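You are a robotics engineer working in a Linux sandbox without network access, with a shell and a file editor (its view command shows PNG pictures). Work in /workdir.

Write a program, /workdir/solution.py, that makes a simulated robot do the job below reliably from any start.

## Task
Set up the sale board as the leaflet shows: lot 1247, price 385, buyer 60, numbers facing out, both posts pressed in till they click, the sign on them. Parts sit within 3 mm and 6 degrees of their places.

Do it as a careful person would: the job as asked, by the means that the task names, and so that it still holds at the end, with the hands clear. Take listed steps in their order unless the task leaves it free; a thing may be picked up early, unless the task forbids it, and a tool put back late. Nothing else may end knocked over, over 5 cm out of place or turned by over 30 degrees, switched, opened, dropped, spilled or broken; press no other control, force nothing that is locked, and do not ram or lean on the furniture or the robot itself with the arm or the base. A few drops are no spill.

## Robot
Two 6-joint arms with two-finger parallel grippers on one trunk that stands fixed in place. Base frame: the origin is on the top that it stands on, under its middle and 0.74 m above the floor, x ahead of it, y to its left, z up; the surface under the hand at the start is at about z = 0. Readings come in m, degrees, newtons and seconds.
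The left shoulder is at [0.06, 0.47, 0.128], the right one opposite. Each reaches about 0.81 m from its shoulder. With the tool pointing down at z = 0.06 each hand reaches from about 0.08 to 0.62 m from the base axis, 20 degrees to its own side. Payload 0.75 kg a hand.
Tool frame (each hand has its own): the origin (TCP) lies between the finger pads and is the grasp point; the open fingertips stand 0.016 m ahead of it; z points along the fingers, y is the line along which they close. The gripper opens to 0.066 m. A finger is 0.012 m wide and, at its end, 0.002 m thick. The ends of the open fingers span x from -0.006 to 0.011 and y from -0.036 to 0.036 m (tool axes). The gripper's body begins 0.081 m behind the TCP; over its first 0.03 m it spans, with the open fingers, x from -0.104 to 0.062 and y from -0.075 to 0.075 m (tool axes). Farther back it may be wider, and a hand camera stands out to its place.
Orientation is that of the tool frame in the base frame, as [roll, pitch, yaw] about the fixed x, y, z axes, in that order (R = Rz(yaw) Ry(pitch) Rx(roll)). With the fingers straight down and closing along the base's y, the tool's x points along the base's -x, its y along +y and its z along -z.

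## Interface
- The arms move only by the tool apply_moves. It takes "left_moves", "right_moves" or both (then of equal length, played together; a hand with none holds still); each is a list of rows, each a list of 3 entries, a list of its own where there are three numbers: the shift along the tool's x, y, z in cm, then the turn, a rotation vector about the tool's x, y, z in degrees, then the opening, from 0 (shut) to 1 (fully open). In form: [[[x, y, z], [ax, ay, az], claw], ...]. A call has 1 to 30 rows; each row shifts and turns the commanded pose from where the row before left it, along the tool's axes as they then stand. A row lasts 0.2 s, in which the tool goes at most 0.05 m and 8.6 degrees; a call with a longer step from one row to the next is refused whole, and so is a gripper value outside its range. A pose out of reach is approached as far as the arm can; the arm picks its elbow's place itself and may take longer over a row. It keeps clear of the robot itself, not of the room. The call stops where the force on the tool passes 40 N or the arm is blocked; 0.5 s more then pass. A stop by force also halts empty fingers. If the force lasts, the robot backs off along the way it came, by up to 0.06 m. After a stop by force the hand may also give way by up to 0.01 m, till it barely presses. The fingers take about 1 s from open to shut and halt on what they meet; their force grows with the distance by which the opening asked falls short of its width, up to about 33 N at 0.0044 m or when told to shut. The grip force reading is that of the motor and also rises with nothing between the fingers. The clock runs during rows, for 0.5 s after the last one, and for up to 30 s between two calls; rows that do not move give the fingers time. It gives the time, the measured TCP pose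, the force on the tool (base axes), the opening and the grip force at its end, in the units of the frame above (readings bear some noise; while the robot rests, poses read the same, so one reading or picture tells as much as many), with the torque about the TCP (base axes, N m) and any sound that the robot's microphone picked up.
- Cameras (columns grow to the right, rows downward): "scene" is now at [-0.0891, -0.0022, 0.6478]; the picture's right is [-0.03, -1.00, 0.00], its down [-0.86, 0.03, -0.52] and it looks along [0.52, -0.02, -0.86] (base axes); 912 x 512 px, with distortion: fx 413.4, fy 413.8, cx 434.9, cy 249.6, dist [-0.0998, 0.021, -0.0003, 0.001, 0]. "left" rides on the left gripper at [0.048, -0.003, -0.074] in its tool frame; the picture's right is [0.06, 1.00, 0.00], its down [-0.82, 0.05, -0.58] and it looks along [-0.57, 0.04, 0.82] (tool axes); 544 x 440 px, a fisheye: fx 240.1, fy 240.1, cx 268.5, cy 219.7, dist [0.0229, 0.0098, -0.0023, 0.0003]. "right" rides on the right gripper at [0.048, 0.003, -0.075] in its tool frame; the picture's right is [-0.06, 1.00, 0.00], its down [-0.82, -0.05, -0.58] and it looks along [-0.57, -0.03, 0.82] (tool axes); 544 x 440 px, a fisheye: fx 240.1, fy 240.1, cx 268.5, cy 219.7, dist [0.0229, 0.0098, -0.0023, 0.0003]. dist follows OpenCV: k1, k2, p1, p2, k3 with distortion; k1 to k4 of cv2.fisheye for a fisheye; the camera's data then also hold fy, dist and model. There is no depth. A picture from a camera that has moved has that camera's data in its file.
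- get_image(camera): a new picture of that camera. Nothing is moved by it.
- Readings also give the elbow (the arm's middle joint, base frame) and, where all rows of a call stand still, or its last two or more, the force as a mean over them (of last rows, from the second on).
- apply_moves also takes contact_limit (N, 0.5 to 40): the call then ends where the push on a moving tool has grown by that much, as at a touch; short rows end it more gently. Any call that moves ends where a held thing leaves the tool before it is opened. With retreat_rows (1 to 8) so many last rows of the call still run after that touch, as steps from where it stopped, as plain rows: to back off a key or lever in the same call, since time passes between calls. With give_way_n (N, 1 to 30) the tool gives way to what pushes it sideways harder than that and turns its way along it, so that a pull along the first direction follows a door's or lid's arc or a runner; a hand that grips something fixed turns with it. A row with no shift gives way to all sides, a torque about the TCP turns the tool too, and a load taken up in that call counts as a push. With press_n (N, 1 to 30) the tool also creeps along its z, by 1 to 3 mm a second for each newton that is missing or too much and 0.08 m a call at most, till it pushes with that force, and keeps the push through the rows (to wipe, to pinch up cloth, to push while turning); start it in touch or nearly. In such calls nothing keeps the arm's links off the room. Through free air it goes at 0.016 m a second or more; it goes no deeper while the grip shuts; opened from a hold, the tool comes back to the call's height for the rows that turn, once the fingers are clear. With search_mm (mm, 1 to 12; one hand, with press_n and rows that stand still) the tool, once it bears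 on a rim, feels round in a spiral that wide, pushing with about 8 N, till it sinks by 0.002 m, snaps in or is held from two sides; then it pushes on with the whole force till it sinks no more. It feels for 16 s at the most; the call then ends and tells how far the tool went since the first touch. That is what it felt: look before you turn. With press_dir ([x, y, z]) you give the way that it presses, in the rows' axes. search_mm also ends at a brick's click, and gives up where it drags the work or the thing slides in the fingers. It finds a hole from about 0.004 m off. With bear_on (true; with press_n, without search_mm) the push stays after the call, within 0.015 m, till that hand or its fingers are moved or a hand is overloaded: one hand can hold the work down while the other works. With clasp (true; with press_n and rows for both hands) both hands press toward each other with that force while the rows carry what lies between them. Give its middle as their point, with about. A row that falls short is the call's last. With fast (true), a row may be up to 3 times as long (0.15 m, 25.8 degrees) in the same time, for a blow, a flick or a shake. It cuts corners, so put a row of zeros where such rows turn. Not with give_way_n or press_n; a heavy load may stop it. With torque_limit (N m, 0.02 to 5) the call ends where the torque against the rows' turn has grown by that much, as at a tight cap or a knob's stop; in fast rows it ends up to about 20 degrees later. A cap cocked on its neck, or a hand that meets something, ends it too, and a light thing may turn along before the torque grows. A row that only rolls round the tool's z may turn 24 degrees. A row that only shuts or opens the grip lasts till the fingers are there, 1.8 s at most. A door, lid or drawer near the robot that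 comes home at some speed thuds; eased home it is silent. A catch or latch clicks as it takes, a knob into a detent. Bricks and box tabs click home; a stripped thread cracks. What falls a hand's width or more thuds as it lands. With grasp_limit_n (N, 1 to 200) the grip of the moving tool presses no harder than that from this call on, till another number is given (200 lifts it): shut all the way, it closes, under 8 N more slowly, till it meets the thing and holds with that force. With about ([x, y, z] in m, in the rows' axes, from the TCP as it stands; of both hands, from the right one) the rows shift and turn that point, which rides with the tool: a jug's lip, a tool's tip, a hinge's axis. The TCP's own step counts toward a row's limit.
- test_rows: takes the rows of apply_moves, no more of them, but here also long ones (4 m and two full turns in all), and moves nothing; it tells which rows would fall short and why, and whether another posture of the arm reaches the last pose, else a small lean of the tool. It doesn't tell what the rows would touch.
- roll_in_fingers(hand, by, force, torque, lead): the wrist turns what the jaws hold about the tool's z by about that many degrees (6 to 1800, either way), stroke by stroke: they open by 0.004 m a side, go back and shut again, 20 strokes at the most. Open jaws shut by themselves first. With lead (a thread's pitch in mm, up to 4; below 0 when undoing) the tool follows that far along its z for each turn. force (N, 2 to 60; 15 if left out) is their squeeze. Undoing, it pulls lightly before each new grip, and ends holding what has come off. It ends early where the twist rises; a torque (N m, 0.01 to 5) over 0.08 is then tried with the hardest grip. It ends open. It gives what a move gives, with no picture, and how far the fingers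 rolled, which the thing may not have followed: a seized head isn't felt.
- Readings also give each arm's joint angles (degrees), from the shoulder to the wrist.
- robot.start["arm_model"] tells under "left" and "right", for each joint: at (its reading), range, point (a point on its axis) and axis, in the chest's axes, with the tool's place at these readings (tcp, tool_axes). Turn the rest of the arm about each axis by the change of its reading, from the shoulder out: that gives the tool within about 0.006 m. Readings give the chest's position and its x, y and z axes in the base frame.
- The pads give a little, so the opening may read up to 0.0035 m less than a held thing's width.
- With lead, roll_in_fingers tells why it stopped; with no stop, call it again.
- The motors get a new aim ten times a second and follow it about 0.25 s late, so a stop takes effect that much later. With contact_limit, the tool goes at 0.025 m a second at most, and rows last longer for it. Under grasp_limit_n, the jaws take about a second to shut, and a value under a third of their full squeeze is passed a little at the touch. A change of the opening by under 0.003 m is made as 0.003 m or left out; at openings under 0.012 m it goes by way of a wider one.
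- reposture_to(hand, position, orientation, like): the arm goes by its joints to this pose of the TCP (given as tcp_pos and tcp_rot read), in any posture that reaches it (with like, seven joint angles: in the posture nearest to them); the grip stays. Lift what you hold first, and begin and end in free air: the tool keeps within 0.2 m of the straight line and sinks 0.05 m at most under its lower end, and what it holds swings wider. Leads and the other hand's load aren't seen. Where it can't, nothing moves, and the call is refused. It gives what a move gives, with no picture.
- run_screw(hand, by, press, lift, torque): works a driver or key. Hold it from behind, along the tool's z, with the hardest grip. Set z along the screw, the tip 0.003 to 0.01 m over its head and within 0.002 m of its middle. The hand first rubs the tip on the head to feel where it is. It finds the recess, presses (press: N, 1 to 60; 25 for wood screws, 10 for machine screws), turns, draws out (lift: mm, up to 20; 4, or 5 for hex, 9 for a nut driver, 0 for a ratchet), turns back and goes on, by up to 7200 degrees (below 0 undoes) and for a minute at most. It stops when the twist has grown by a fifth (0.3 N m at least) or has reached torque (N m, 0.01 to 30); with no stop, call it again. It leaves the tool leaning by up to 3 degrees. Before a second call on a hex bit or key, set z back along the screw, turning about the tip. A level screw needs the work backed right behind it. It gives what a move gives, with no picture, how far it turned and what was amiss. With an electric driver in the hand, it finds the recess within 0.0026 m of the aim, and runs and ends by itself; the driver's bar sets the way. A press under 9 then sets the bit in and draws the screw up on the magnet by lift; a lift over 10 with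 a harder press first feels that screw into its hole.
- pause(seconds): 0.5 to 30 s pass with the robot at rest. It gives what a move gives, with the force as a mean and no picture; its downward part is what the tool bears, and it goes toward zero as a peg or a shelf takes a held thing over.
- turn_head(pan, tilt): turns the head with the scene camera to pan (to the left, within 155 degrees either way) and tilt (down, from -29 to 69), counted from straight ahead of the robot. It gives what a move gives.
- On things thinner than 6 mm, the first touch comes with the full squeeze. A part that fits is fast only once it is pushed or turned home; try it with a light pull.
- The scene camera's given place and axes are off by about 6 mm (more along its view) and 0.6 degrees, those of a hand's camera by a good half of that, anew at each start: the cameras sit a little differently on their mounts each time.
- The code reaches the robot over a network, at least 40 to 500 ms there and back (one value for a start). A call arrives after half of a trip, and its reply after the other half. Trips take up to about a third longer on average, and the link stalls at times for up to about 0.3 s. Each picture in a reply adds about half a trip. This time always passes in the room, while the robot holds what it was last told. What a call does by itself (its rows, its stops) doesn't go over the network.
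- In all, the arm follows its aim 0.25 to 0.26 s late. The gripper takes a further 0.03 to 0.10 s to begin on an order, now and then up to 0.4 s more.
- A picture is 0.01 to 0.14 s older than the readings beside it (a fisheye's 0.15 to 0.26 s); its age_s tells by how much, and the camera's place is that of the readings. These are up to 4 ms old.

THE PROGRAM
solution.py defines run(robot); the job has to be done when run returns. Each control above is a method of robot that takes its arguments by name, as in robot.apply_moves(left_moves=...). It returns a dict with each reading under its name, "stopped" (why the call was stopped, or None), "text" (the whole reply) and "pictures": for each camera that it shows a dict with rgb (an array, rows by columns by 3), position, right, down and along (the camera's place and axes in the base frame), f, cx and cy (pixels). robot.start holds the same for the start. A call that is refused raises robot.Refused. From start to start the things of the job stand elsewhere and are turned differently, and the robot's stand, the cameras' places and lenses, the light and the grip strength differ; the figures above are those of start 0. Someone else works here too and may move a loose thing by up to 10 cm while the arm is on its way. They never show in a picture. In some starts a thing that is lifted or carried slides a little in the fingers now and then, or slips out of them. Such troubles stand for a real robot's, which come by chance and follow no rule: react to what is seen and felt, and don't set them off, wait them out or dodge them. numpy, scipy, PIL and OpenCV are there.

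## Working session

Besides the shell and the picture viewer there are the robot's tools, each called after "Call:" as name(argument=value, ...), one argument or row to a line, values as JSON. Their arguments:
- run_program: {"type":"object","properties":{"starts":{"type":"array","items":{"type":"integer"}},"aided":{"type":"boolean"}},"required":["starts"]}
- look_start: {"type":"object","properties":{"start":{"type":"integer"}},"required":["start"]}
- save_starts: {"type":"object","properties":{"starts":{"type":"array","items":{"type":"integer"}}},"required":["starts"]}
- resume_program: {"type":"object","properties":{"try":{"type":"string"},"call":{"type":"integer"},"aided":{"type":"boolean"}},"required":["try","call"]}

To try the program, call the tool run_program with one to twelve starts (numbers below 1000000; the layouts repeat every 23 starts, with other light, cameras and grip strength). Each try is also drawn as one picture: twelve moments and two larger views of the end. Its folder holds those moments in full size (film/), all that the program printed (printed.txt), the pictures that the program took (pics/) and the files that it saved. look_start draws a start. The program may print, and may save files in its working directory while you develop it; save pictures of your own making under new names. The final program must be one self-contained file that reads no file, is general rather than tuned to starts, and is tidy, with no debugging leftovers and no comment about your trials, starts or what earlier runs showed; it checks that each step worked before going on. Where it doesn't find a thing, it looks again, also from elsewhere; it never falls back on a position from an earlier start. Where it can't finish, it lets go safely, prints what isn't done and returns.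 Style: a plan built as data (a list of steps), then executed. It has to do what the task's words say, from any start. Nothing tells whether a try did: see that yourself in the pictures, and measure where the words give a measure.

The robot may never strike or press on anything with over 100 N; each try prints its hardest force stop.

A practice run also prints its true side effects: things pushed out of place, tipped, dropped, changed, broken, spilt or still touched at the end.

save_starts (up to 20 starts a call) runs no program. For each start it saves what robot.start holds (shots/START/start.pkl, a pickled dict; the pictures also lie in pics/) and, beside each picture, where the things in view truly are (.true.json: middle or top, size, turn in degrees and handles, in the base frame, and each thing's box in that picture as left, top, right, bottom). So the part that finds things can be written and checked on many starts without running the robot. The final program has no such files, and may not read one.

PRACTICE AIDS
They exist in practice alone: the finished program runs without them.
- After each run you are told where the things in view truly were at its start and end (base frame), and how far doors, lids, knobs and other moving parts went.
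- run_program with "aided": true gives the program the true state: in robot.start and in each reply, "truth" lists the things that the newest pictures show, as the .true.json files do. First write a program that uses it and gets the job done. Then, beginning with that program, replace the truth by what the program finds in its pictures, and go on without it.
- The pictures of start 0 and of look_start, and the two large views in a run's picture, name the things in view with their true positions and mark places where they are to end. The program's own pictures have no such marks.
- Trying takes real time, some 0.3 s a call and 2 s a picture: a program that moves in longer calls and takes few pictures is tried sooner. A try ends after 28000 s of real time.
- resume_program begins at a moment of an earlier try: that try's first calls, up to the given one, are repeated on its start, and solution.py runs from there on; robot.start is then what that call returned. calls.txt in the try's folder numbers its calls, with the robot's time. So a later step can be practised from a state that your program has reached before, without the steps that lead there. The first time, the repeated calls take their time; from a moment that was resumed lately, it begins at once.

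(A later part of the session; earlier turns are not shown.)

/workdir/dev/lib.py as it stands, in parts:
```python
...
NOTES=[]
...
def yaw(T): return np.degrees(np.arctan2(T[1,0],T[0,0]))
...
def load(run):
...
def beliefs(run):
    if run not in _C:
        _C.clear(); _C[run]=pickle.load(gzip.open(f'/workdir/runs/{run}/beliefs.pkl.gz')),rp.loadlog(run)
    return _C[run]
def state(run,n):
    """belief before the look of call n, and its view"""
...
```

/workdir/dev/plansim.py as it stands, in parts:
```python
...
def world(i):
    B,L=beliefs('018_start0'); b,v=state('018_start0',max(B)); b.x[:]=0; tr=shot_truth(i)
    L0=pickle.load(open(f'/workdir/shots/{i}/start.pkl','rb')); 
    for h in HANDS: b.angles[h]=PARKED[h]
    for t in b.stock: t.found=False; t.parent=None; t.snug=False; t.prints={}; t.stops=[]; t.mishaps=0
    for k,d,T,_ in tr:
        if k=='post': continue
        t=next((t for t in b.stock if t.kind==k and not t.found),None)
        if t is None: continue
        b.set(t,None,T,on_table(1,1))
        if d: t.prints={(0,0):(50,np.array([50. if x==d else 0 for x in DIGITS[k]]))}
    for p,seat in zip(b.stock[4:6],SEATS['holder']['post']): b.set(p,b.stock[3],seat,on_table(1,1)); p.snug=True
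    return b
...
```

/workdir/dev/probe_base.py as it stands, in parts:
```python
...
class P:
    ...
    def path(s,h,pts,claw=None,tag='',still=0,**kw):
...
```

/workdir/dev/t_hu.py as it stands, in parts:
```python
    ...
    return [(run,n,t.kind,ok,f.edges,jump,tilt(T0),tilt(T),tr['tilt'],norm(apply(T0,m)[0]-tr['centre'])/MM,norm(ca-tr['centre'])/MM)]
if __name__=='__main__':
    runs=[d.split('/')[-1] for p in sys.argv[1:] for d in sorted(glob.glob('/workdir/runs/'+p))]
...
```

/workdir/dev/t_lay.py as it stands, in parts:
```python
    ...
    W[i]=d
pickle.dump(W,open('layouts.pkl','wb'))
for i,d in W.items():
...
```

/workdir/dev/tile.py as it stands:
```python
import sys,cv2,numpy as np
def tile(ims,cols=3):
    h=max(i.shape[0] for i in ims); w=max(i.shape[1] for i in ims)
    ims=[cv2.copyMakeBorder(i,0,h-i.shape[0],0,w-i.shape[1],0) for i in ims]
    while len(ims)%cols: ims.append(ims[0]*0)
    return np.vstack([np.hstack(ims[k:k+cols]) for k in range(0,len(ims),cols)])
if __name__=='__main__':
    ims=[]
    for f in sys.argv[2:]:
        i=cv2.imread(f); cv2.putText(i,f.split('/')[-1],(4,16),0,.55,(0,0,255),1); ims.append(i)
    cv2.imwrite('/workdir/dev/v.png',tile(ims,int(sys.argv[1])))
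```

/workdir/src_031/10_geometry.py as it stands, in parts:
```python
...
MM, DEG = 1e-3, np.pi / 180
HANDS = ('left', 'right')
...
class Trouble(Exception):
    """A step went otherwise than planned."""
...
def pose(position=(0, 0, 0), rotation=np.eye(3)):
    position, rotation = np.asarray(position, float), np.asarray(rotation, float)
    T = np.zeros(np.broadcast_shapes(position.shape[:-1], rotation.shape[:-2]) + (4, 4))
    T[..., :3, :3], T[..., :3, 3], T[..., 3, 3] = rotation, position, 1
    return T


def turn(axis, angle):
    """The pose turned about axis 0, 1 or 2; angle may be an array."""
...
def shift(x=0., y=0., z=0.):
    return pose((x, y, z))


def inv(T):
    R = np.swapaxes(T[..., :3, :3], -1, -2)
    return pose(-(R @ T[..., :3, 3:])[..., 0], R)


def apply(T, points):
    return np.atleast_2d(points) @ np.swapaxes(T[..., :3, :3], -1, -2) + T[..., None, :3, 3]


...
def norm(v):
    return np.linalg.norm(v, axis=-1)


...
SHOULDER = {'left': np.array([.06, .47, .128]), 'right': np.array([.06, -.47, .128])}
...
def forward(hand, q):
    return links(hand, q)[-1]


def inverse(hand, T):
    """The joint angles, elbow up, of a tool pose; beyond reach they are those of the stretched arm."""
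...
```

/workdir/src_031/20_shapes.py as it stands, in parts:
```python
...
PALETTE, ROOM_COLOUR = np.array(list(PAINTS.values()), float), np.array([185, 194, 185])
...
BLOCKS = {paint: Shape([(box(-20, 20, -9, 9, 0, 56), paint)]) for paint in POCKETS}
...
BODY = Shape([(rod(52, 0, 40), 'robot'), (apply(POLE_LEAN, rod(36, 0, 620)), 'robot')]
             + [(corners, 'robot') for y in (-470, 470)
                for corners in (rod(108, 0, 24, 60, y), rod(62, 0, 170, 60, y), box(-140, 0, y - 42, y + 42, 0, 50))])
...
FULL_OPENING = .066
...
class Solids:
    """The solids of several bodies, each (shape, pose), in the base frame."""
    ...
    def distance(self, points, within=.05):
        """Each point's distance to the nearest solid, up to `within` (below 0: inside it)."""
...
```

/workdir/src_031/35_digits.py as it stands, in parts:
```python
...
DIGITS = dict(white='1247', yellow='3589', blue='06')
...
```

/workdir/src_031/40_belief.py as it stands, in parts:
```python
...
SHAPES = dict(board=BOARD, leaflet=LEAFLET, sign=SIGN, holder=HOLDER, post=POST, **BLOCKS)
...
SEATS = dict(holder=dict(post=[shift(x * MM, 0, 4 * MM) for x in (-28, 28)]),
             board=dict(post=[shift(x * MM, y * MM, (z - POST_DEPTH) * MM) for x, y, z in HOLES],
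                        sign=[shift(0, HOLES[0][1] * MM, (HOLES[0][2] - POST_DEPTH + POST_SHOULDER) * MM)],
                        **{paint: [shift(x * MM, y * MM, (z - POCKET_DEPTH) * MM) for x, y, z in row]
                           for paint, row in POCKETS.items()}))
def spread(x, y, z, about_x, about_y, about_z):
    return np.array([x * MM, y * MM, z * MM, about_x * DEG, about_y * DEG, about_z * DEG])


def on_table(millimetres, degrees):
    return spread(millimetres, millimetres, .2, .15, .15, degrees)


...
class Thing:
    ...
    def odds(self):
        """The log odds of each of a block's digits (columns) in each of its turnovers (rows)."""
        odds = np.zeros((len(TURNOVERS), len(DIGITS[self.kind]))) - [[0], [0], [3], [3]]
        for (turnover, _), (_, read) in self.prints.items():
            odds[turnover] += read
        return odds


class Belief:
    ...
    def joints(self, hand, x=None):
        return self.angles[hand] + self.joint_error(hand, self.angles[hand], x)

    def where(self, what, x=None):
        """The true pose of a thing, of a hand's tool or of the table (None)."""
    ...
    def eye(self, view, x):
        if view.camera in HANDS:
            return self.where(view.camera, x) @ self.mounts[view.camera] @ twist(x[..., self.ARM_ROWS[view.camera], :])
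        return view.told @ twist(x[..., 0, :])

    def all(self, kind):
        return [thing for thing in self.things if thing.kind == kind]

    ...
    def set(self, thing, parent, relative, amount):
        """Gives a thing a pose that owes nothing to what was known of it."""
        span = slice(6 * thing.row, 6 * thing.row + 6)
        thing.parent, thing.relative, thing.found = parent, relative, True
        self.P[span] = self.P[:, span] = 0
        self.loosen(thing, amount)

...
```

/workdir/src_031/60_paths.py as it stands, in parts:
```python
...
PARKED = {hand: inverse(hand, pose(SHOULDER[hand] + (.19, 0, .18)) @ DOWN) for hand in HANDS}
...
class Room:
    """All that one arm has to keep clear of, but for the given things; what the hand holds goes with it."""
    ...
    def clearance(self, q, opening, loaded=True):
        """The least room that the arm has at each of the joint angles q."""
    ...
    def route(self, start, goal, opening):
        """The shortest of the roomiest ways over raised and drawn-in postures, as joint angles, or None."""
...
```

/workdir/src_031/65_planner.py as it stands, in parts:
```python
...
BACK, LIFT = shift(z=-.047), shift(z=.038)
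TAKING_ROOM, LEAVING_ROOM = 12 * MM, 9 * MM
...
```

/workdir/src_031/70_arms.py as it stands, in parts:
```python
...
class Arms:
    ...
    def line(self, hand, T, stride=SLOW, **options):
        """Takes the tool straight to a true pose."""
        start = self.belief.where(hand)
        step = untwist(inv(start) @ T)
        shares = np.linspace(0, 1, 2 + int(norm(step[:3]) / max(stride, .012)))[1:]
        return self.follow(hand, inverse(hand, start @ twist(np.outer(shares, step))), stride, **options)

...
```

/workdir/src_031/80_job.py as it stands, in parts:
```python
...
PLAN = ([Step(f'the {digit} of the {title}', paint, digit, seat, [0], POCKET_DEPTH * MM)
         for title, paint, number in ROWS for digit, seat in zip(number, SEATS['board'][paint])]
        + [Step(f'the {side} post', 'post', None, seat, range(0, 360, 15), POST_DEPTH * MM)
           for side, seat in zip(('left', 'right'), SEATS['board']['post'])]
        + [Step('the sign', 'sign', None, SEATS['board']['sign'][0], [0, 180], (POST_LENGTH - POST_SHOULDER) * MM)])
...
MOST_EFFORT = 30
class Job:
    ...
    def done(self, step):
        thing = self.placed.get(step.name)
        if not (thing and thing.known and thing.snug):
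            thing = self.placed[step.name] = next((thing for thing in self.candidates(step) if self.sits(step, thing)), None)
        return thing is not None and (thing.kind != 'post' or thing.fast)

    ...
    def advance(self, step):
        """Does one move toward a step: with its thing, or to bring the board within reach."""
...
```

```bash
cd /workdir/dev; cat > plansim2.py <<'EOF'
"""plansim2.py FROM TO | N: plans the whole job on made-up layouts like the real ones, with things teleported"""
from lib import *
import multiprocessing as mp
W=pickle.load(open('layouts.pkl','rb'))
class J(Job):
    def __init__(s,b):
        s.belief=b; s.placed={}; s.log=[]; s.mishaps=0; s.worst=0
        class A:
            def park(self,h): pass
        s.arms=A()
    def reach(s,hand,T,opening):
        b=s.belief; q=inverse(hand,T); w=Room(b,hand).route(b.joints(hand),q,opening)
        if w is None: s.aim=hand,T; raise Trouble('no route')
        b.angles[hand]=q
    def take(s,thing,hand,grip):
        b=s.belief; T=b.where(thing); s.aim=hand,T@grip.open
        try: s.reach(hand,T@grip.open@BACK,max(grip.span+TAKING_ROOM,b.openings[hand]))
        finally: s.aim=hand,T@grip.open
        b.angles[hand]=inverse(hand,LIFT@T@grip.open); b.openings[hand]=grip.width
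        b.set(thing,hand,inv(grip.shut),spread(1,1,1,1,1,1)); thing.snug=False; s.log.append('%s%.0f'%(hand[0],s.cost))
    def put(s,thing,parent,seat,depth):
        b=s.belief; h=thing.parent; T=b.where(parent)@seat@inv(thing.relative)
        try: s.reach(h,LIFT@T,b.openings[h])
        finally: s.aim=h,T
        b.set(thing,parent,seat,spread(1,1,1,1,1,1)); b.openings[h]+=LEAVING_ROOM; b.angles[h]=inverse(h,T@BACK); s.home(h)
    def home(s,h):
        b=s.belief
        if Room(b,h).route(b.joints(h),PARKED[h],b.openings[h]) is None: s.log.append('T:nohome')
        b.angles[h]=PARKED[h]
    def press(s,post,seat,h,g):
        s.reach(h,s.belief.where(post)@g.open@BACK,max(g.span+TAKING_ROOM,s.belief.openings[h])); s.belief.openings[h]=.017; s.home(h); post.fast=True; s.log.append('P%.0f'%s.cost)
    def drag(s,h,g,path):
        b=s.belief; s.reach(h,b.where(b.board)@g.open@BACK,max(g.span+TAKING_ROOM,b.openings[h])); b.set(b.board,None,path[-1],on_table(1,1)); s.log.append('DRAG%d'%len(path)); b.angles[h]=PARKED[h]
    def move(s,thing,step,leg,k=()):
        s.cost=leg.cost if leg else -1; s.worst=max(s.worst,s.cost)
        if not step: s.log.append('aside')
        return Job.move(s,thing,step,leg,k)
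    def hunt(s,*a): raise Trouble('hunt')
    inspect=hunt
def gap(sa,A,sb,B): return max(Solids([(sb,B)]).distance(apply(A,sa.outline),.2).min(),Solids([(sa,A)]).distance(apply(B,sb.outline),.2).min())
def layout(i,mat0):
    R=np.random.default_rng(i); base=W[i%23]; off=(base['9']-W[0]['9'])[:3,3]*(1,1,0); mat=mat0+off
    if i<23: return base,mat
    shape=lambda k:SHAPES.get(k,BLOCKS['white'])
    while True:
        d={k:base[k] for k in ('9','leaflet')}
        for k in ['board','holder','sign',*'310754682']:
            for _ in range(300):
                src=W[R.integers(23)]; kk=k if k not in '310754682' else R.choice(list('31075' if k in '31075' else '4682'))
                p=src[kk][:3,3]+(base['9']-src['9'])[:3,3]*R.integers(2)+R.normal(0,.025,3); p[2]=0
                a=yaw(src[kk])*DEG+R.normal()*.15 if k=='holder' else R.choice([R.uniform(0,2*np.pi),R.integers(4)*np.pi/2+R.normal()*.15]) if k=='board' else R.uniform(0,2*np.pi)
                T=pose(p)@turn(2,a); P=apply(T,shape(k).outline)
                if k.isdigit() and (min(norm((p-SHOULDER[h])[:2]) for h in HANDS)>.66 or p[0]<.01): continue
                if (P>mat.min(0)+.01)[:,:2].all() and (P<mat.max(0)-.01)[:,:2].all() and Solids([(BODY,np.eye(4))]).distance(P).min()>(.006 if k.isdigit() else .02) and all(gap(shape(k),T,shape(o),O)>.019 for o,O in d.items()) and not any(Solids([(shape(o),O)]).distance(apply(T,shape(k).centres)).min()<0 for o,O in d.items()):
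                    d[k]=T; break
            else: break
        else: return d,mat
def world(i):
    B,L=beliefs('018_start0'); b,v=state('018_start0',max(B)); b.x[:]=0
    d,b.mat=layout(i,b.mat)
    for h in HANDS: b.angles[h]=PARKED[h]; b.openings[h]=FULL_OPENING
    for t in b.stock: t.found=False; t.parent=None; t.snug=t.fast=False; t.prints={}; t.stops=[]
    for k,T in d.items():
        kind=k if k in SHAPES else next(p for p in DIGITS if k in DIGITS[p])
        t=next(t for t in b.stock if t.kind==kind and not t.found); b.set(t,None,T,on_table(1,1))
        if k!=kind: t.prints={(0,0):(50,np.array([50. if x==k else 0 for x in DIGITS[kind]]))}
    for p,seat in zip(b.stock[4:6],SEATS['holder']['post']): b.set(p,b.stock[3],seat,on_table(1,1)); p.snug=True
    return b
def picture(b,label=''):
    im=np.full((480,640,3),235,np.uint8); px=lambda P:np.round(np.c_[320-P[:,1]*480,420-P[:,0]*480]).astype(np.int32)
    cv2.fillConvexPoly(im,cv2.convexHull(px(b.mat)),(170,210,170))
    for t in [None]+b.things:
        s,T=(BODY,np.eye(4)) if t is None else (t.shape,b.where(t))
        for c,p in zip(s.corners,s.paints):
            cv2.fillConvexPoly(im,cv2.convexHull(px(apply(T,c))),tuple(PALETTE[p,1][::-1]))
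        if t and t.kind in DIGITS:
            cv2.putText(im,DIGITS[t.kind][t.odds()[0].argmax()],tuple(px(T[None,:3,3])[0]+(8,-4)),0,.5,(0,0,0),1); cv2.line(im,*map(tuple,px(apply(T,np.array([[0,0,0],[0,-.025,0]])))),(0,0,255))
    cv2.putText(im,label,(5,470),0,.6,(0,0,0),1); return im
def one(i):
    b=world(i); j=J(b); t0=time.time(); out=[]; ims=[picture(b,str(i))]; bad=False
    for step in PLAN:
        j.log=[]; effort=0
        while effort<MOST_EFFORT:
            j.aim=None
            try:
                if j.done(step): break
                effort+=1; j.advance(step)
            except Trouble as e:
                j.log.append('T:'+str(e)[-12:]); effort+=2 if j.aim else 7; j.mishaps+=1
                if j.aim: b.snags.append(j.aim)
        else: bad=True
        out.append(','.join(j.log))
        if len(sys.argv)==2 and len(j.log)>2: print(*[n for n in NOTES if n[0] in('plan','drags')],sep='\n')
        NOTES.clear()
        if bad: break
    if bad or j.worst>18 or len(sys.argv)==2: cv2.imwrite(f'/tmp/ps_{i}.png',np.hstack([ims[0],picture(b,step.name)]))
    return '%3d %s %3.0fs w%2.0f %s'%(i,'FAIL' if bad else 'ok  ',time.time()-t0,j.worst,' | '.join(out))
if __name__=='__main__':
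    a=[int(x) for x in sys.argv[1:]]
    with mp.Pool(2) as p:
        for r in p.imap(one,range(*a) if len(a)==2 else a): print(r,flush=True)
EOF
OMP_NUM_THREADS=1 timeout 560 python plansim2.py 23 63 2>&1 | cut -c1-200
```

```text
 23 ok    11s w12 l5,r0 | r4 | r0 | l5,r1 | l6,r1 | r2 | l7,r2 | r1 | l12,r3 | r1,P0 | r1,P0 | l1
 24 ok    24s w15 l0 | r0 | r6,r1 | l5,l1 | l2 | r3 | l5 | r13,r9,l1 | l14,l2 | r1,P0 | r1,P0 | l15,r3
 25 ok    23s w13 l5,l0 | r10,r0 | r8,r1 | l0 | l2 | r4 | l1 | r7,l1 | DRAG16,l13,l1 | r1,P0 | r1,P0 | l3
 26 ok     8s w 5 l4 | r5 | r2 | l0 | l2 | r2 | l1 | r2 | l2 | r0,P0 | r2,P0 | DRAG11,l1
 27 ok    24s w14 l0 | r6,r1 | r3 | l3 | l14,r1 | r2 | l12,l9,r2 | r2 | l9,r2 | r1,P0 | r10,l2,P0 | l0
 28 ok    14s w11 l10,l1 | r1 | r8,T:no route,r1 | l3 | l3 | r6,r3 | l4 | r9,l1 | l3 | r0,P0 | r2,P1 | l11,r3
 29 FAIL  27s w 4 l4,r0 | DRAG13,T:out of reach,T:out of reach,T:out of reach,T:out of reach
 30 ok    26s w 8 l1 | r6,l1 | r6,l1 | l3 | l3 | r4 | aside,l8,DRAG15,r8,l2 | r3 | r1 | r8,l0,P0 | r8,l0,P0 | l0
 31 ok    13s w10 l3 | r2 | r0 | r2 | l10,l1 | r2 | l2 | r7,r2 | l3 | r4,P0 | r0,P0 | l5
 32 ok    14s w10 DRAG9,l3 | r2 | r3 | l4 | l3 | r10,l3 | l3 | r9,l3 | l1 | r0,P0 | r2,P0 | l1
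 33 ok    17s w12 l7 | r4 | l7,r2 | l5,r1 | l2 | r8,r2 | l7,r3 | r7,r4 | DRAG12,l2 | r0,P0 | r0,P0 | l12,r5
 34 FAIL  24s w 2 l1 | r0 | r2 | l0 | l2 | r2 | DRAG7,T:out of reach,T:out of reach,T:out of reach,T:out of reach
 35 ok    21s w13 l13,l0 | r5,l1 | r4,l1 | l1 | l2 | r7,l2 | l2 | r12,l7,l3 | DRAG9,l6,l1 | r5,P0 | r8,l0,P0 | l3
 36 ok    12s w 9 l6,r0 | r0 | r9,r0 | l5,r0 | l6,r2 | r1 | l6,r2 | r1 | l7,r2 | r1,P0 | r1,P0 | l1
 37 ok    12s w 9 r2 | r0 | r0 | l0 | l7,l3 | r3 | l9,l1 | r8,l3 | l2 | r0,P0 | r0,P0 | l2
 38 ok    23s w 9 l7,l1 | r6,l1 | r7,l3 | aside,r1,DRAG23,r2 | l2 | r1 | l8 | r1 | l3 | r9,l1,P0 | r1,P0 | l0
 39 ok    30s w15 l5,l1 | r0 | r0 | l13,r2 | l2 | r2 | l13,r8,r2 | r7,r3 | DRAG9,l6 | r3,P0 | r0,P0 | l15,r7
 40 ok    17s w 9 l5 | r6 | r3 | l4 | l2 | r2 | l8,r2 | r1 | l9,r1 | r1,P0 | r3,P0 | l0
 41 ok    12s w11 l0 | r2 | r0 | l6,r1 | l11,l3 | r7,r1 | l8,r3 | r1 | l9,r4 | r1,P0 | r0,P0 | l1
 42 ok    12s w14 l5,r1 | r0 | r2 | r2 | l2 | r2 | l7,l1 | r2 | l3 | r1,P0 | r0,P0 | l14,r5
 43 FAIL 165s w 5 l5,r0 | aside,l0,DRAG15,DRAG16,DRAG16,DRAG16,DRAG16,DRAG16,DRAG16,DRAG16,DRAG16,DRAG16,DRAG16,DRAG16,DRAG16,DRAG16,DRAG16,DRAG16,DRAG16,DRAG15,DRAG15,DRAG16,DRAG16,DRAG16,DRAG16,DRAG
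 44 ok    11s w 9 l5,r0 | r8,r0 | r5 | l5,r0 | l6,r1 | r1 | l6,r2 | r2 | l6,r2 | r2,P1 | r0,P0 | l9,r1
 45 ok    11s w 9 l2 | r0 | r0 | l0 | l6,r1 | r9,r2 | l2 | r9,r4 | l2 | r0,P0 | r1,P0 | l2
 46 ok    12s w 9 l1 | r6 | r9,r0 | l8,r0 | l7,r2 | r2 | l7,r2 | r2 | l7,r2 | r2,P0 | r0,P0 | l4
 47 ok    30s w14 l1 | r8,l1 | r6,l2 | DRAG13,l14,l4 | l4 | r1 | l11,r7 | r1 | l12,r2 | r1,P0 | r1,P0 | l0
 48 ok    29s w15 l14,l0 | r15,r2 | r7,l2 | l0 | l15,l2 | r11,l3 | l10,l3 | r3 | DRAG9,l5 | r2,P0 | r8,l1,P0 | l0
 49 ok     9s w 8 l5,r1 | r1 | r0 | l5,r0 | l5,r1 | r8 | l6,r1 | r2 | l6,r1 | r1,P1 | r0,P0 | l8,r0
 50 ok     9s w11 l1 | r1 | r2 | l0 | l5 | r3 | l9,l2 | r11,l2 | l3 | r0,P0 | r1,P0 | l1
 51 ok    19s w11 l0 | r0 | l3 | l4,l0 | l2 | r3 | r8,r1 | r11,r2 | r2 | r10,l0,P0 | r1,P0 | l0
 52 ok    18s w10 l0 | r10 | r7,l3 | l4 | r3 | r8,r3 | DRAG10,l10,r3 | r1 | l9,r4 | r1,P0 | r3,P0 | l1
 53 ok    11s w 8 r6,l1 | r6,l1 | r6,l1 | l0 | l2 | r3 | l2 | r2 | l3 | r3,P0 | r8,l0,P0 | l0
 54 ok    22s w16 l3 | r0 | r3 | l0 | l9,l3 | r2 | l16,r9,r3 | r1 | l13,r9,r2 | r1,P0 | r4,P0 | l0
 55 ok     8s w 8 l0 | r0 | r1 | l8,l0 | l3 | r3 | l8 | r8,l3 | l1 | r0,P0 | r2,P0 | l1
 56 ok    12s w 9 r5,l1 | r5,l1 | r1 | l5 | l3 | r9,l2 | l5 | r7,l3 | l2 | r4,P0 | r1,P0 | l1
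 57 ok    17s w15 l2 | r0 | r1 | l1 | l2 | r2 | DRAG6,r13,r2 | r3 | l8,l2 | r0,P0 | r1,P0 | l15,r8
 58 ok    14s w 9 l0 | r1 | r0 | l2 | l2 | r2 | l6,l2 | r3 | l9,r4 | r8,P0 | r0,P0 | l0
 59 ok    14s w 8 l5,r0 | r6,r0 | r1 | l0 | r8,r2 | r5 | l7,l2 | r7,r3 | DRAG12,l5,r2 | r0,P0 | r0,P0 | l2
 60 ok    11s w10 l10,l7 | DRAG25,r1 | r0 | l8,r0 | l9,r1 | r1 | r9,r1 | r2 | r3 | r2,P0 | r1,P0 | l1
 61 ok     8s w11 l5,r0 | r6 | r0 | l10,r1 | l8,l2 | r2 | l2 | r2 | l2 | r0,P0 | r0,P0 | l11,r3
 62 ok    15s w 9 l6,r1 | r0 | r0 | l7,r1 | l2 | r2 | l3 | r9,r2 | l3 | r0,P0 | r0,P0 | DRAG16,l1
```

```bash
cd /workdir/dev; python -c "
import cv2,numpy as np
cv2.imwrite('v.png',np.vstack([cv2.imread(f'/tmp/ps_{i}.png') for i in (29,34,43)]))"; (OMP_NUM_THREADS=1 nohup python plansim2.py 63 183 > /tmp/ps_a.txt 2>&1 &)
```

```text
(no output)
```

View /workdir/dev/v.png

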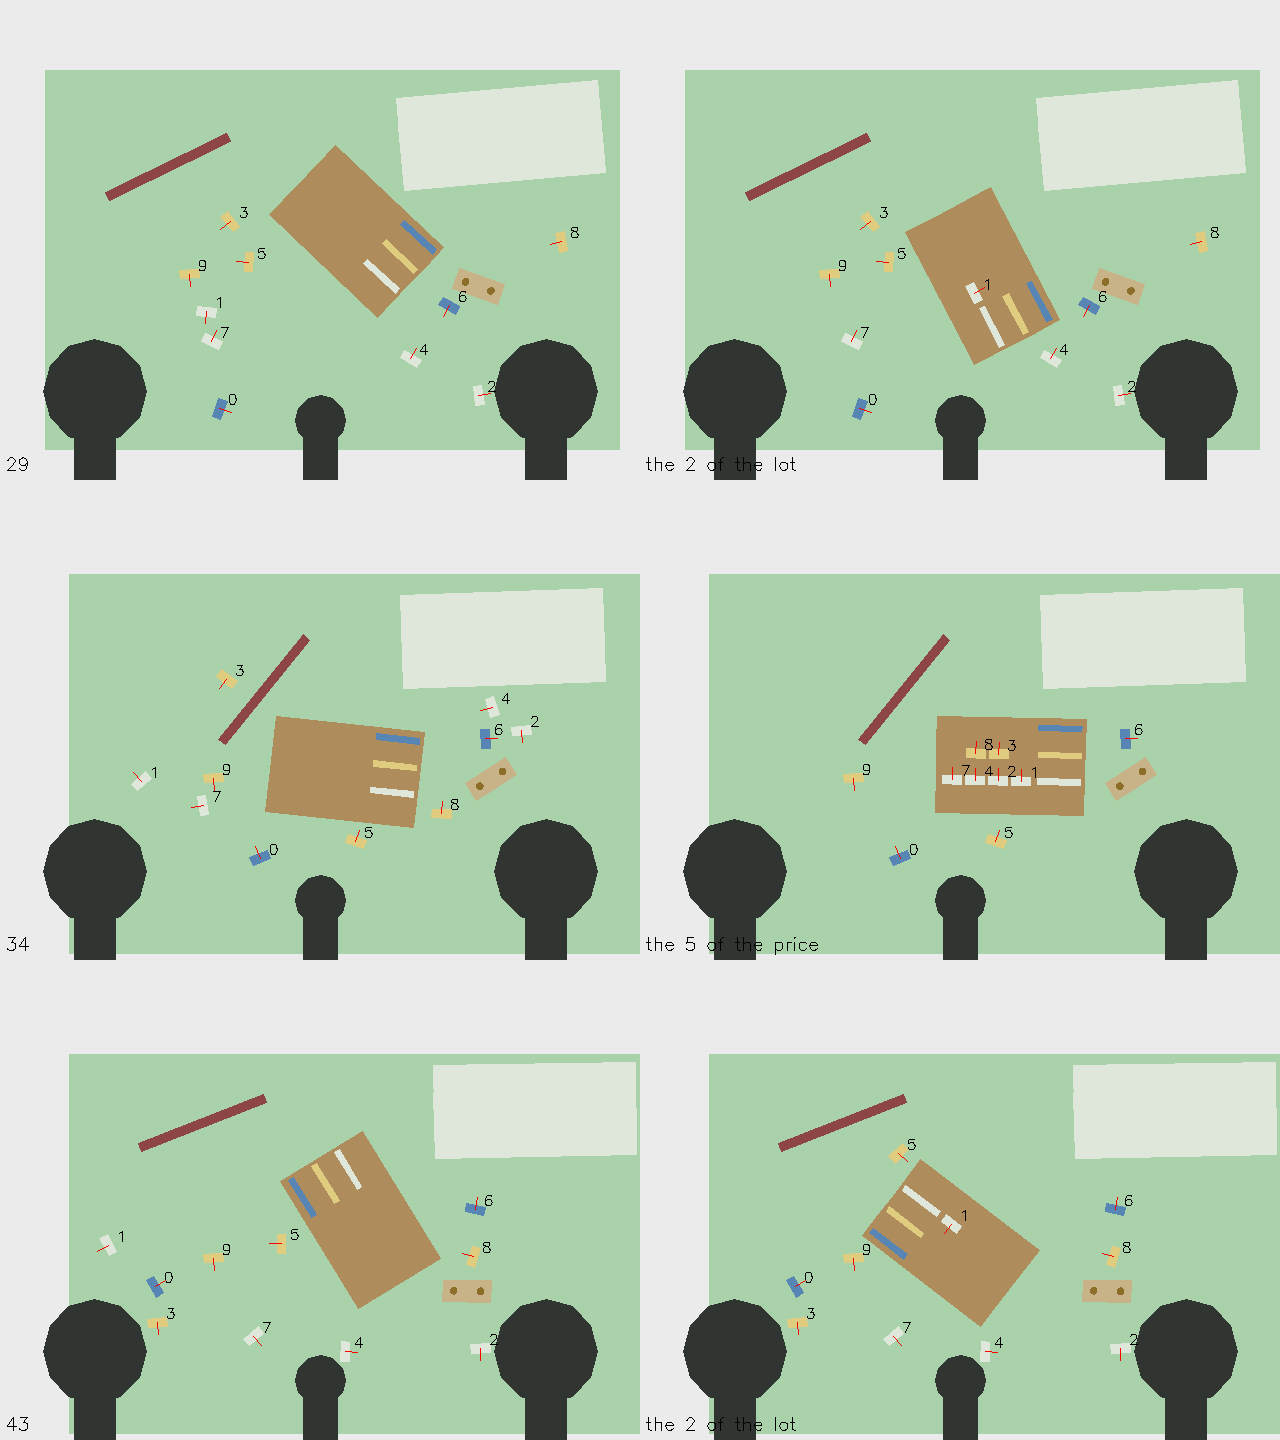

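```bash
sleep 570; cat /tmp/ps_a.txt | wc -l
```

```text
74
```

```bash
sleep 570; cat /tmp/ps_a.txt | wc -l; grep "FAIL\|T:\|w[2-9][0-9]" /tmp/ps_a.txt | cut -c1-220
```

```text
120
 63 FAIL  11s w 7 l3 | r7,T:no route,T:no route,aside,T:no route,aside,T:no route,aside,T:no route,aside,T:no route,aside,T:no route,aside,T:no route,aside,T:no route,aside,T:no route
 65 FAIL   6s w 7 l7 | r6,l2 | r5,l1 | l1 | T:out of reach,T:out of reach,T:out of reach,T:out of reach
 71 ok    29s w13 l8 | r13,r0 | r0 | l5 | l8,r3 | r8,r2 | l6,r2 | DRAG13,r10,T:no route,r2 | l13,r7,r2 | r2,P0 | r1,P0 | l5
 78 ok     9s w 8 r0 | r2,T:no route,T:no route,aside,r1 | r5 | l0 | l2 | r2 | l3 | r1 | l8,l2 | r0,P0 | r1,P0 | l7
 85 FAIL  30s w 2 l2 | r0 | aside,r1,DRAG5,T:out of reach,T:out of reach,T:out of reach,T:out of reach
 89 FAIL  19s w 5 l5,r1 | r1 | r1 | l2 | l2 | DRAG6,T:out of reach,T:out of reach,T:out of reach,T:out of reach
 97 ok    12s w 9 l0 | r5,T:nohome,r1 | r0 | l1 | l2 | r3 | l8 | r8,r1 | l3 | r9,l0,P0 | r1,P0 | l0
105 FAIL 163s w 0 aside,l0,DRAG14,DRAG4,DRAG5,DRAG5,DRAG5,DRAG5,DRAG5,DRAG5,DRAG5,DRAG5,DRAG5,DRAG5,DRAG5,DRAG5,DRAG5,DRAG5,DRAG5,DRAG5,DRAG5,DRAG5,DRAG5,DRAG5,DRAG5,DRAG5,DRAG5,DRAG5,DRAG5,DRAG5,DRAG5
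108 ok    11s w12 l2 | r3 | r1 | l0 | l2 | r8,r3 | l3 | r12,T:no route,T:no route,aside,r12,l3 | l2 | r0,P0 | r3,P0 | l0
109 ok    15s w13 l5,r1 | r6,T:no route,T:no route,aside,r2 | r8,r0 | l9,r1 | l1 | r1 | l2 | r9,l1 | l6,l2 | r2,P1 | r0,P0 | l13,r4
117 FAIL  32s w 5 l5,r0 | r0 | aside,l0,DRAG11,DRAG2,T:out of reach,T:out of reach,T:out of reach,T:out of reach
118 ok    21s w20 l5,l1 | r0 | r4 | l1 | l1 | r8,r1 | l2 | r3 | DRAG5,l20,l2 | r1,P0 | r0,P0 | l19,r7
120 ok    12s w14 l0 | l14,l0 | r2 | l0 | l9,l2 | r7,r2 | l1 | r9,T:no route,r3 | l2 | r0,P0 | r2,P0 | l1
122 ok    14s w22 l0 | r1 | r1 | l2 | l7,l3 | r1 | l8,r1 | r2 | l22,l8,r1 | r1,P0 | r3,P0 | l0
123 FAIL  20s w 9 l9,l0 | r1 | DRAG10,T:out of reach,T:out of reach,T:out of reach,T:out of reach
126 FAIL  17s w 5 l5,l1 | DRAG5,T:out of reach,T:out of reach,T:out of reach,T:out of reach
127 ok     9s w 8 l5,l1 | r0 | r1,T:no route,T:no route,aside,r0 | l8,l0 | l1 | r2 | l8,l2 | r3 | l3 | r0,P0 | r2,P0 | l8,r0
137 FAIL  23s w 2 aside,r2,DRAG10,T:out of reach,T:out of reach,T:out of reach,T:out of reach
142 FAIL  29s w 1 l1 | DRAG7,T:out of reach,T:out of reach,T:out of reach,T:out of reach
144 FAIL  26s w 8 l8,l1 | DRAG3,T:out of reach,T:out of reach,T:out of reach,T:out of reach
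145 FAIL  20s w 2 l2 | DRAG7,T:out of reach,T:out of reach,T:out of reach,T:out of reach
146 ok    15s w 9 l0 | r7,l1 | l8,l0 | l7,l1 | l6 | r9,r2 | l3 | r4,T:no route,T:no route,aside,r2 | l3 | r6,P0 | r2,P0 | l0
157 FAIL  36s w26 l5 | r0 | r0 | l26 | l7,l3 | r5 | l2 | DRAG3,T:out of reach,T:out of reach,T:out of reach,T:out of reach
163 ok    12s w13 l0 | r13,r0 | r5,r1,T:no route,T:no route,aside,r3 | l0 | l6 | r3 | l1 | r7,l1 | l1 | r0,P0 | r3,P0 | l1
169 FAIL  24s w 0 l0 | DRAG5,T:out of reach,T:out of reach,T:out of reach,T:out of reach
177 ok    33s w16 l3 | r3 | r13,r1 | l5,r1 | l8,r3 | r8,r1 | l8,r3 | r10,r2 | l12,r4 | r1,T:no route,T:no route,aside,r2,P0 | r0,P0 | l16,r8
181 FAIL  34s w 8 l1 | r5,l1 | r8,l3 | aside,r0,aside,l1,DRAG16,l1 | r2 | r3 | l2 | r6 | DRAG4,DRAG2,T:out of reach,T:out of reach,T:out of reach,T:out of reach
```

```bash
cd /workdir/dev; python -c "
import cv2,numpy as np
from tile import tile
ids=[63,65,85,89,105,117,123,126,137,142,144,145,157,169,181]
cv2.imwrite('v.png',tile([cv2.putText(cv2.resize(cv2.imread(f'/tmp/ps_{i}.png')[40:,640:],None,fx=.8,fy=.8,interpolation=cv2.INTER_AREA),str(i),(5,20),0,.7,(0,0,255),2) for i in ids],3))"
```

```text
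(no output)
```

View /workdir/dev/v.png

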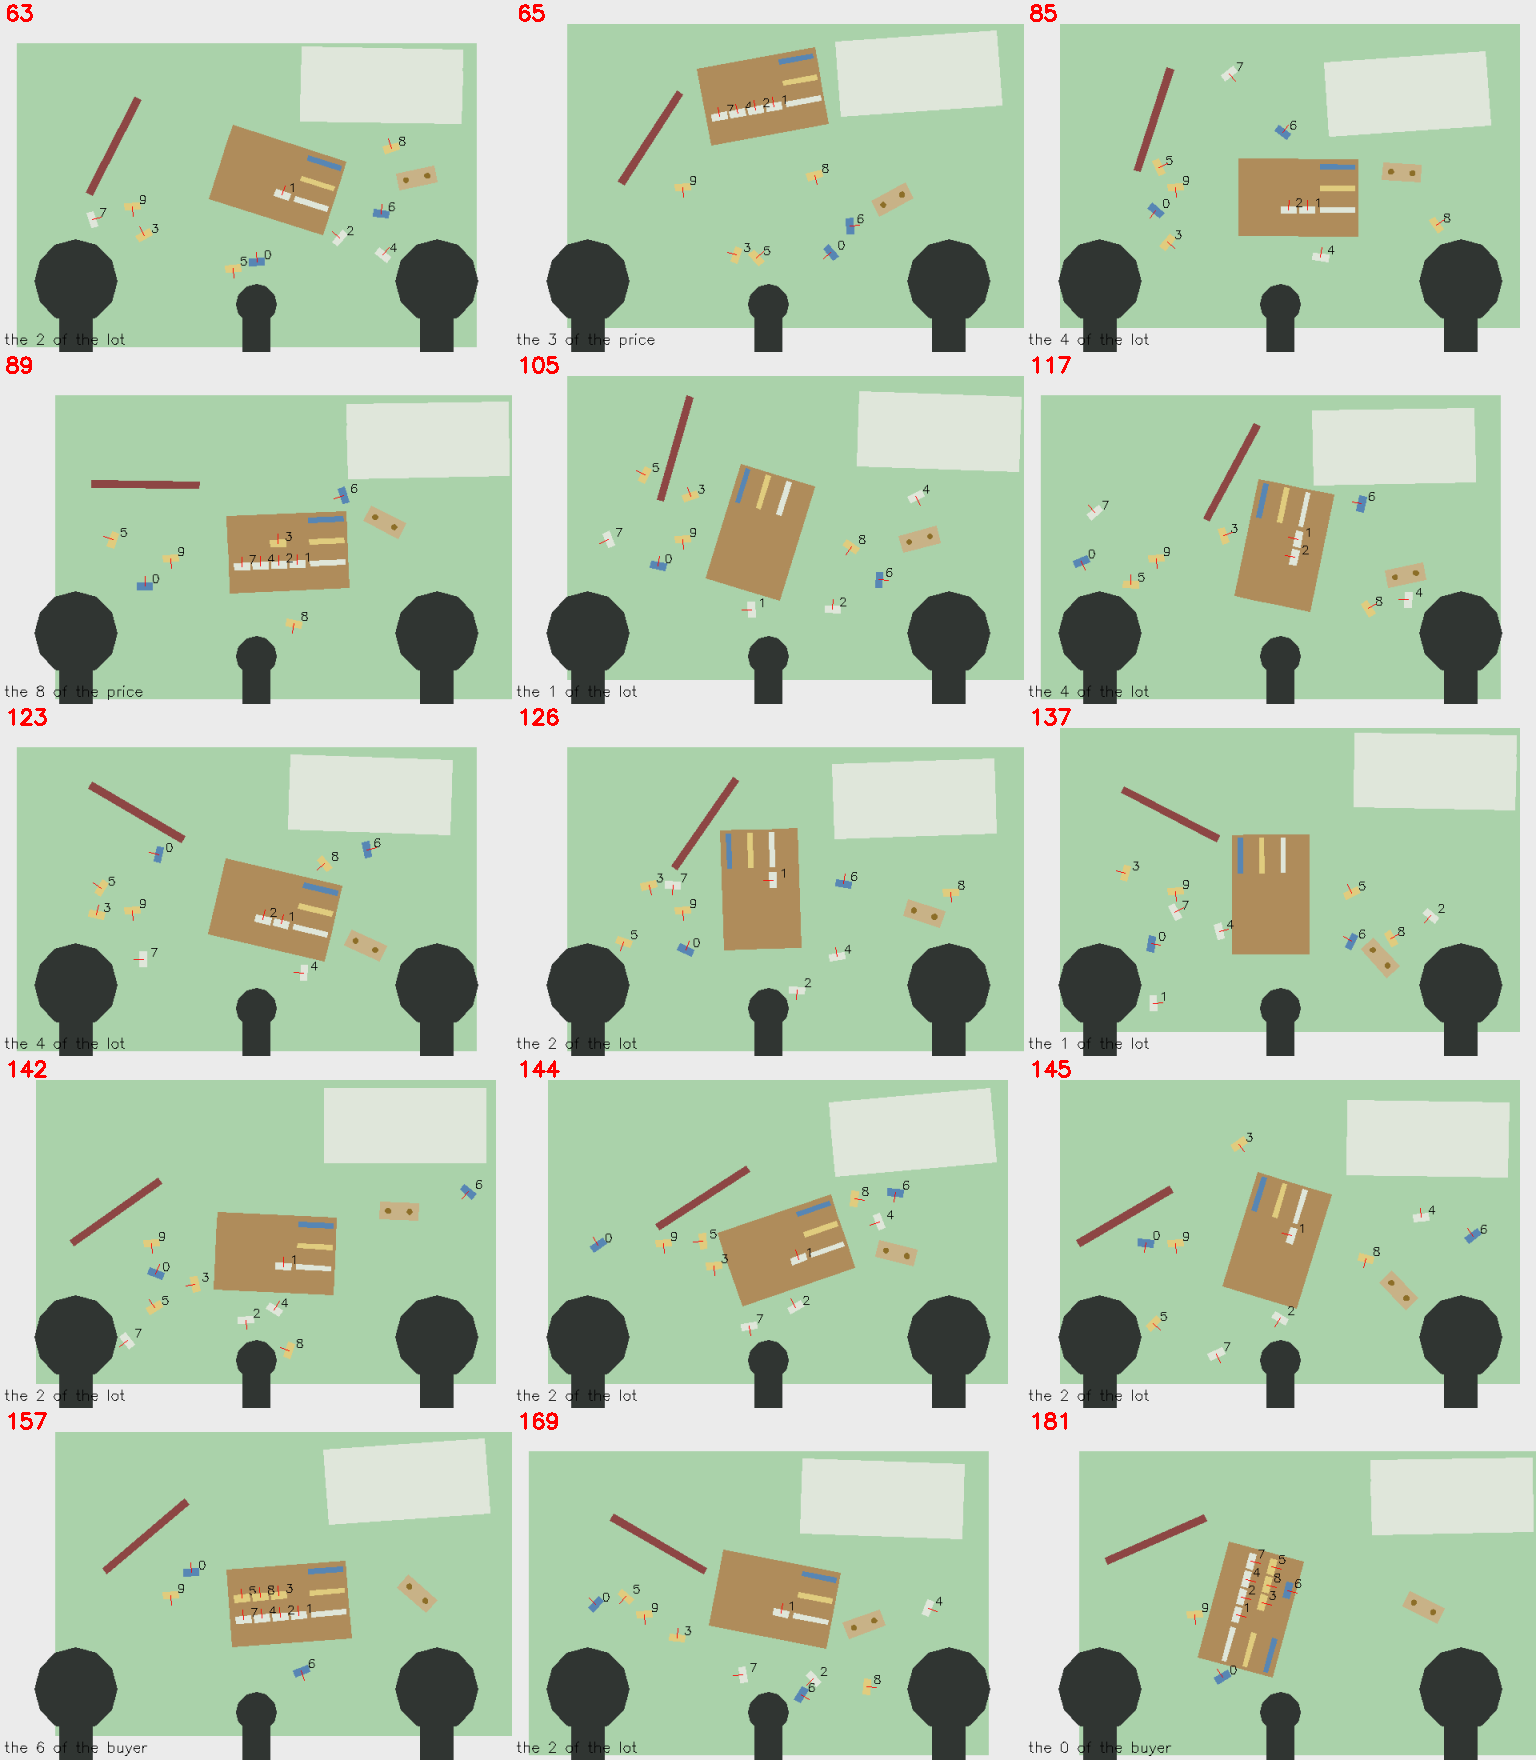

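```bash
cd /workdir/dev; cat > t_rt.py <<'EOF'
import sys
ids=[int(a) for a in sys.argv[1:]]; sys.argv=['x','1','2']
from plansim2 import *
import plansim2
old=Room.route
def route(self,start,goal,opening):
    w=old(self,start,goal,opening)
    if w is None:
        c=self.clearance(np.array([start,goal]),opening); c2=self.clearance(np.array([start,goal]),opening,False)
        def up(q):
            T=forward(self.hand,q); return [round(float(self.clearance(inverse(self.hand,shift(z=z)@T),opening)[0])*1e3) for z in (.01,.02,.04,.08,.12)]
        print(' no route',self.hand,'held' if len(self.load) else 'empty','open %.0f'%(opening*1e3),'ends',c*1e3,c2*1e3,'q',np.round(start/DEG),np.round(goal/DEG),'p',forward(self.hand,start)[:3,3],forward(self.hand,goal)[:3,3],up(start),up(goal))
        raise SystemExit
    return w
Room.route=route
for i in ids:
    print(i,end='')
    try: print(one(i)[:12])
    except SystemExit: pass
EOF
OMP_NUM_THREADS=1 python t_rt.py 63 78 108 109 127 146 163 177 71 120 28 97
```

```text
63 no route right held open 40 ends [ 8.35 28.  ] [ 8.35 28.  ] q [  66.   -9.  128.    0.   60. -162.] [ 34.   0. 118.  -0.  62.  32.] p [ 0.17 -0.22  0.09] [ 0.33 -0.29  0.09] [4, -1, -8, -19, -25] [28, 28, 28, 28, 28]
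78 no route right held open 18 ends [13.41  8.  ] [13.41 21.75] q [ 55. -21. 140.  -0.  61. 165.] [ 69.  18.  78.   0.  85. -21.] p [ 0.18 -0.3   0.09] [ 0.22 -0.05  0.17] [9, 5, -1, -10, -14] [8, 8, 22, 28, 28]
108 no route right held open 40 ends [ 4.1  18.49] [ 4.1  22.78] q [ 32. -37. 156.  26.  38. -49.] [ 48.  45.  53.  15.  56. -31.] p [ 0.21 -0.31  0.08] [0.46 0.03 0.08] [1, -2, -6, -11, -13] [26, 28, 28, 28, 28]
109 no route right held open 18 ends [14.81  8.  ] [14.81 21.75] q [  52.   -9.  140.   44.   66. -126.] [ 65.   9.  99. -30.  40.  47.] p [ 0.09 -0.22  0.08] [ 0.33 -0.04  0.17] [9, 3, -7, -23, -33] [8, 8, 22, 28, 28]
127 no route right held open 18 ends [15.  8.] [15.   21.75] q [  61.  -19.  138.    0.   61. -118.] [ 71.  32.  54.   0.  94. -29.] p [ 0.17 -0.28  0.08] [0.23 0.01 0.17] [12, 7, 0, -10, -14] [8, 8, 22, 28, 28]
146 no route right held open 18 ends [ 2.85 27.48] [ 2.85 28.  ] q [ 47. -12. 135.  -0.  77.  -1.] [ 38.  12. 105.   0.  83.   0.] p [ 0.18 -0.34  0.08] [ 0.31 -0.27  0.08] [-2, -6, -13, -23, -29] [27, 28, 28, 28, 28]
163163 ok    14
177 no route right held open 14 ends [10.39 13.  ] [10.39 28.  ] q [ 55. -22. 138.  -3.  73. 166.] [56. 41. 40. -6. 91. 33.] p [ 0.17 -0.33  0.1 ] [ 0.39 -0.01  0.17] [6, 3, -3, -11, -13] [23, 28, 28, 28, 28]
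71 71 ok    31
120120 ok    16
28 28 ok    18
97 no route right held open 18 ends [28.   23.16] [28.   23.16] q [   0.    1.  117.    0.   62. -114.] [  1.  -1. 119.  -0.  61. 153.] p [ 0.39 -0.47  0.09] [ 0.38 -0.46  0.09] [28, 28, 28, 28, 28] [23, 23, 23, 23, 23]
```

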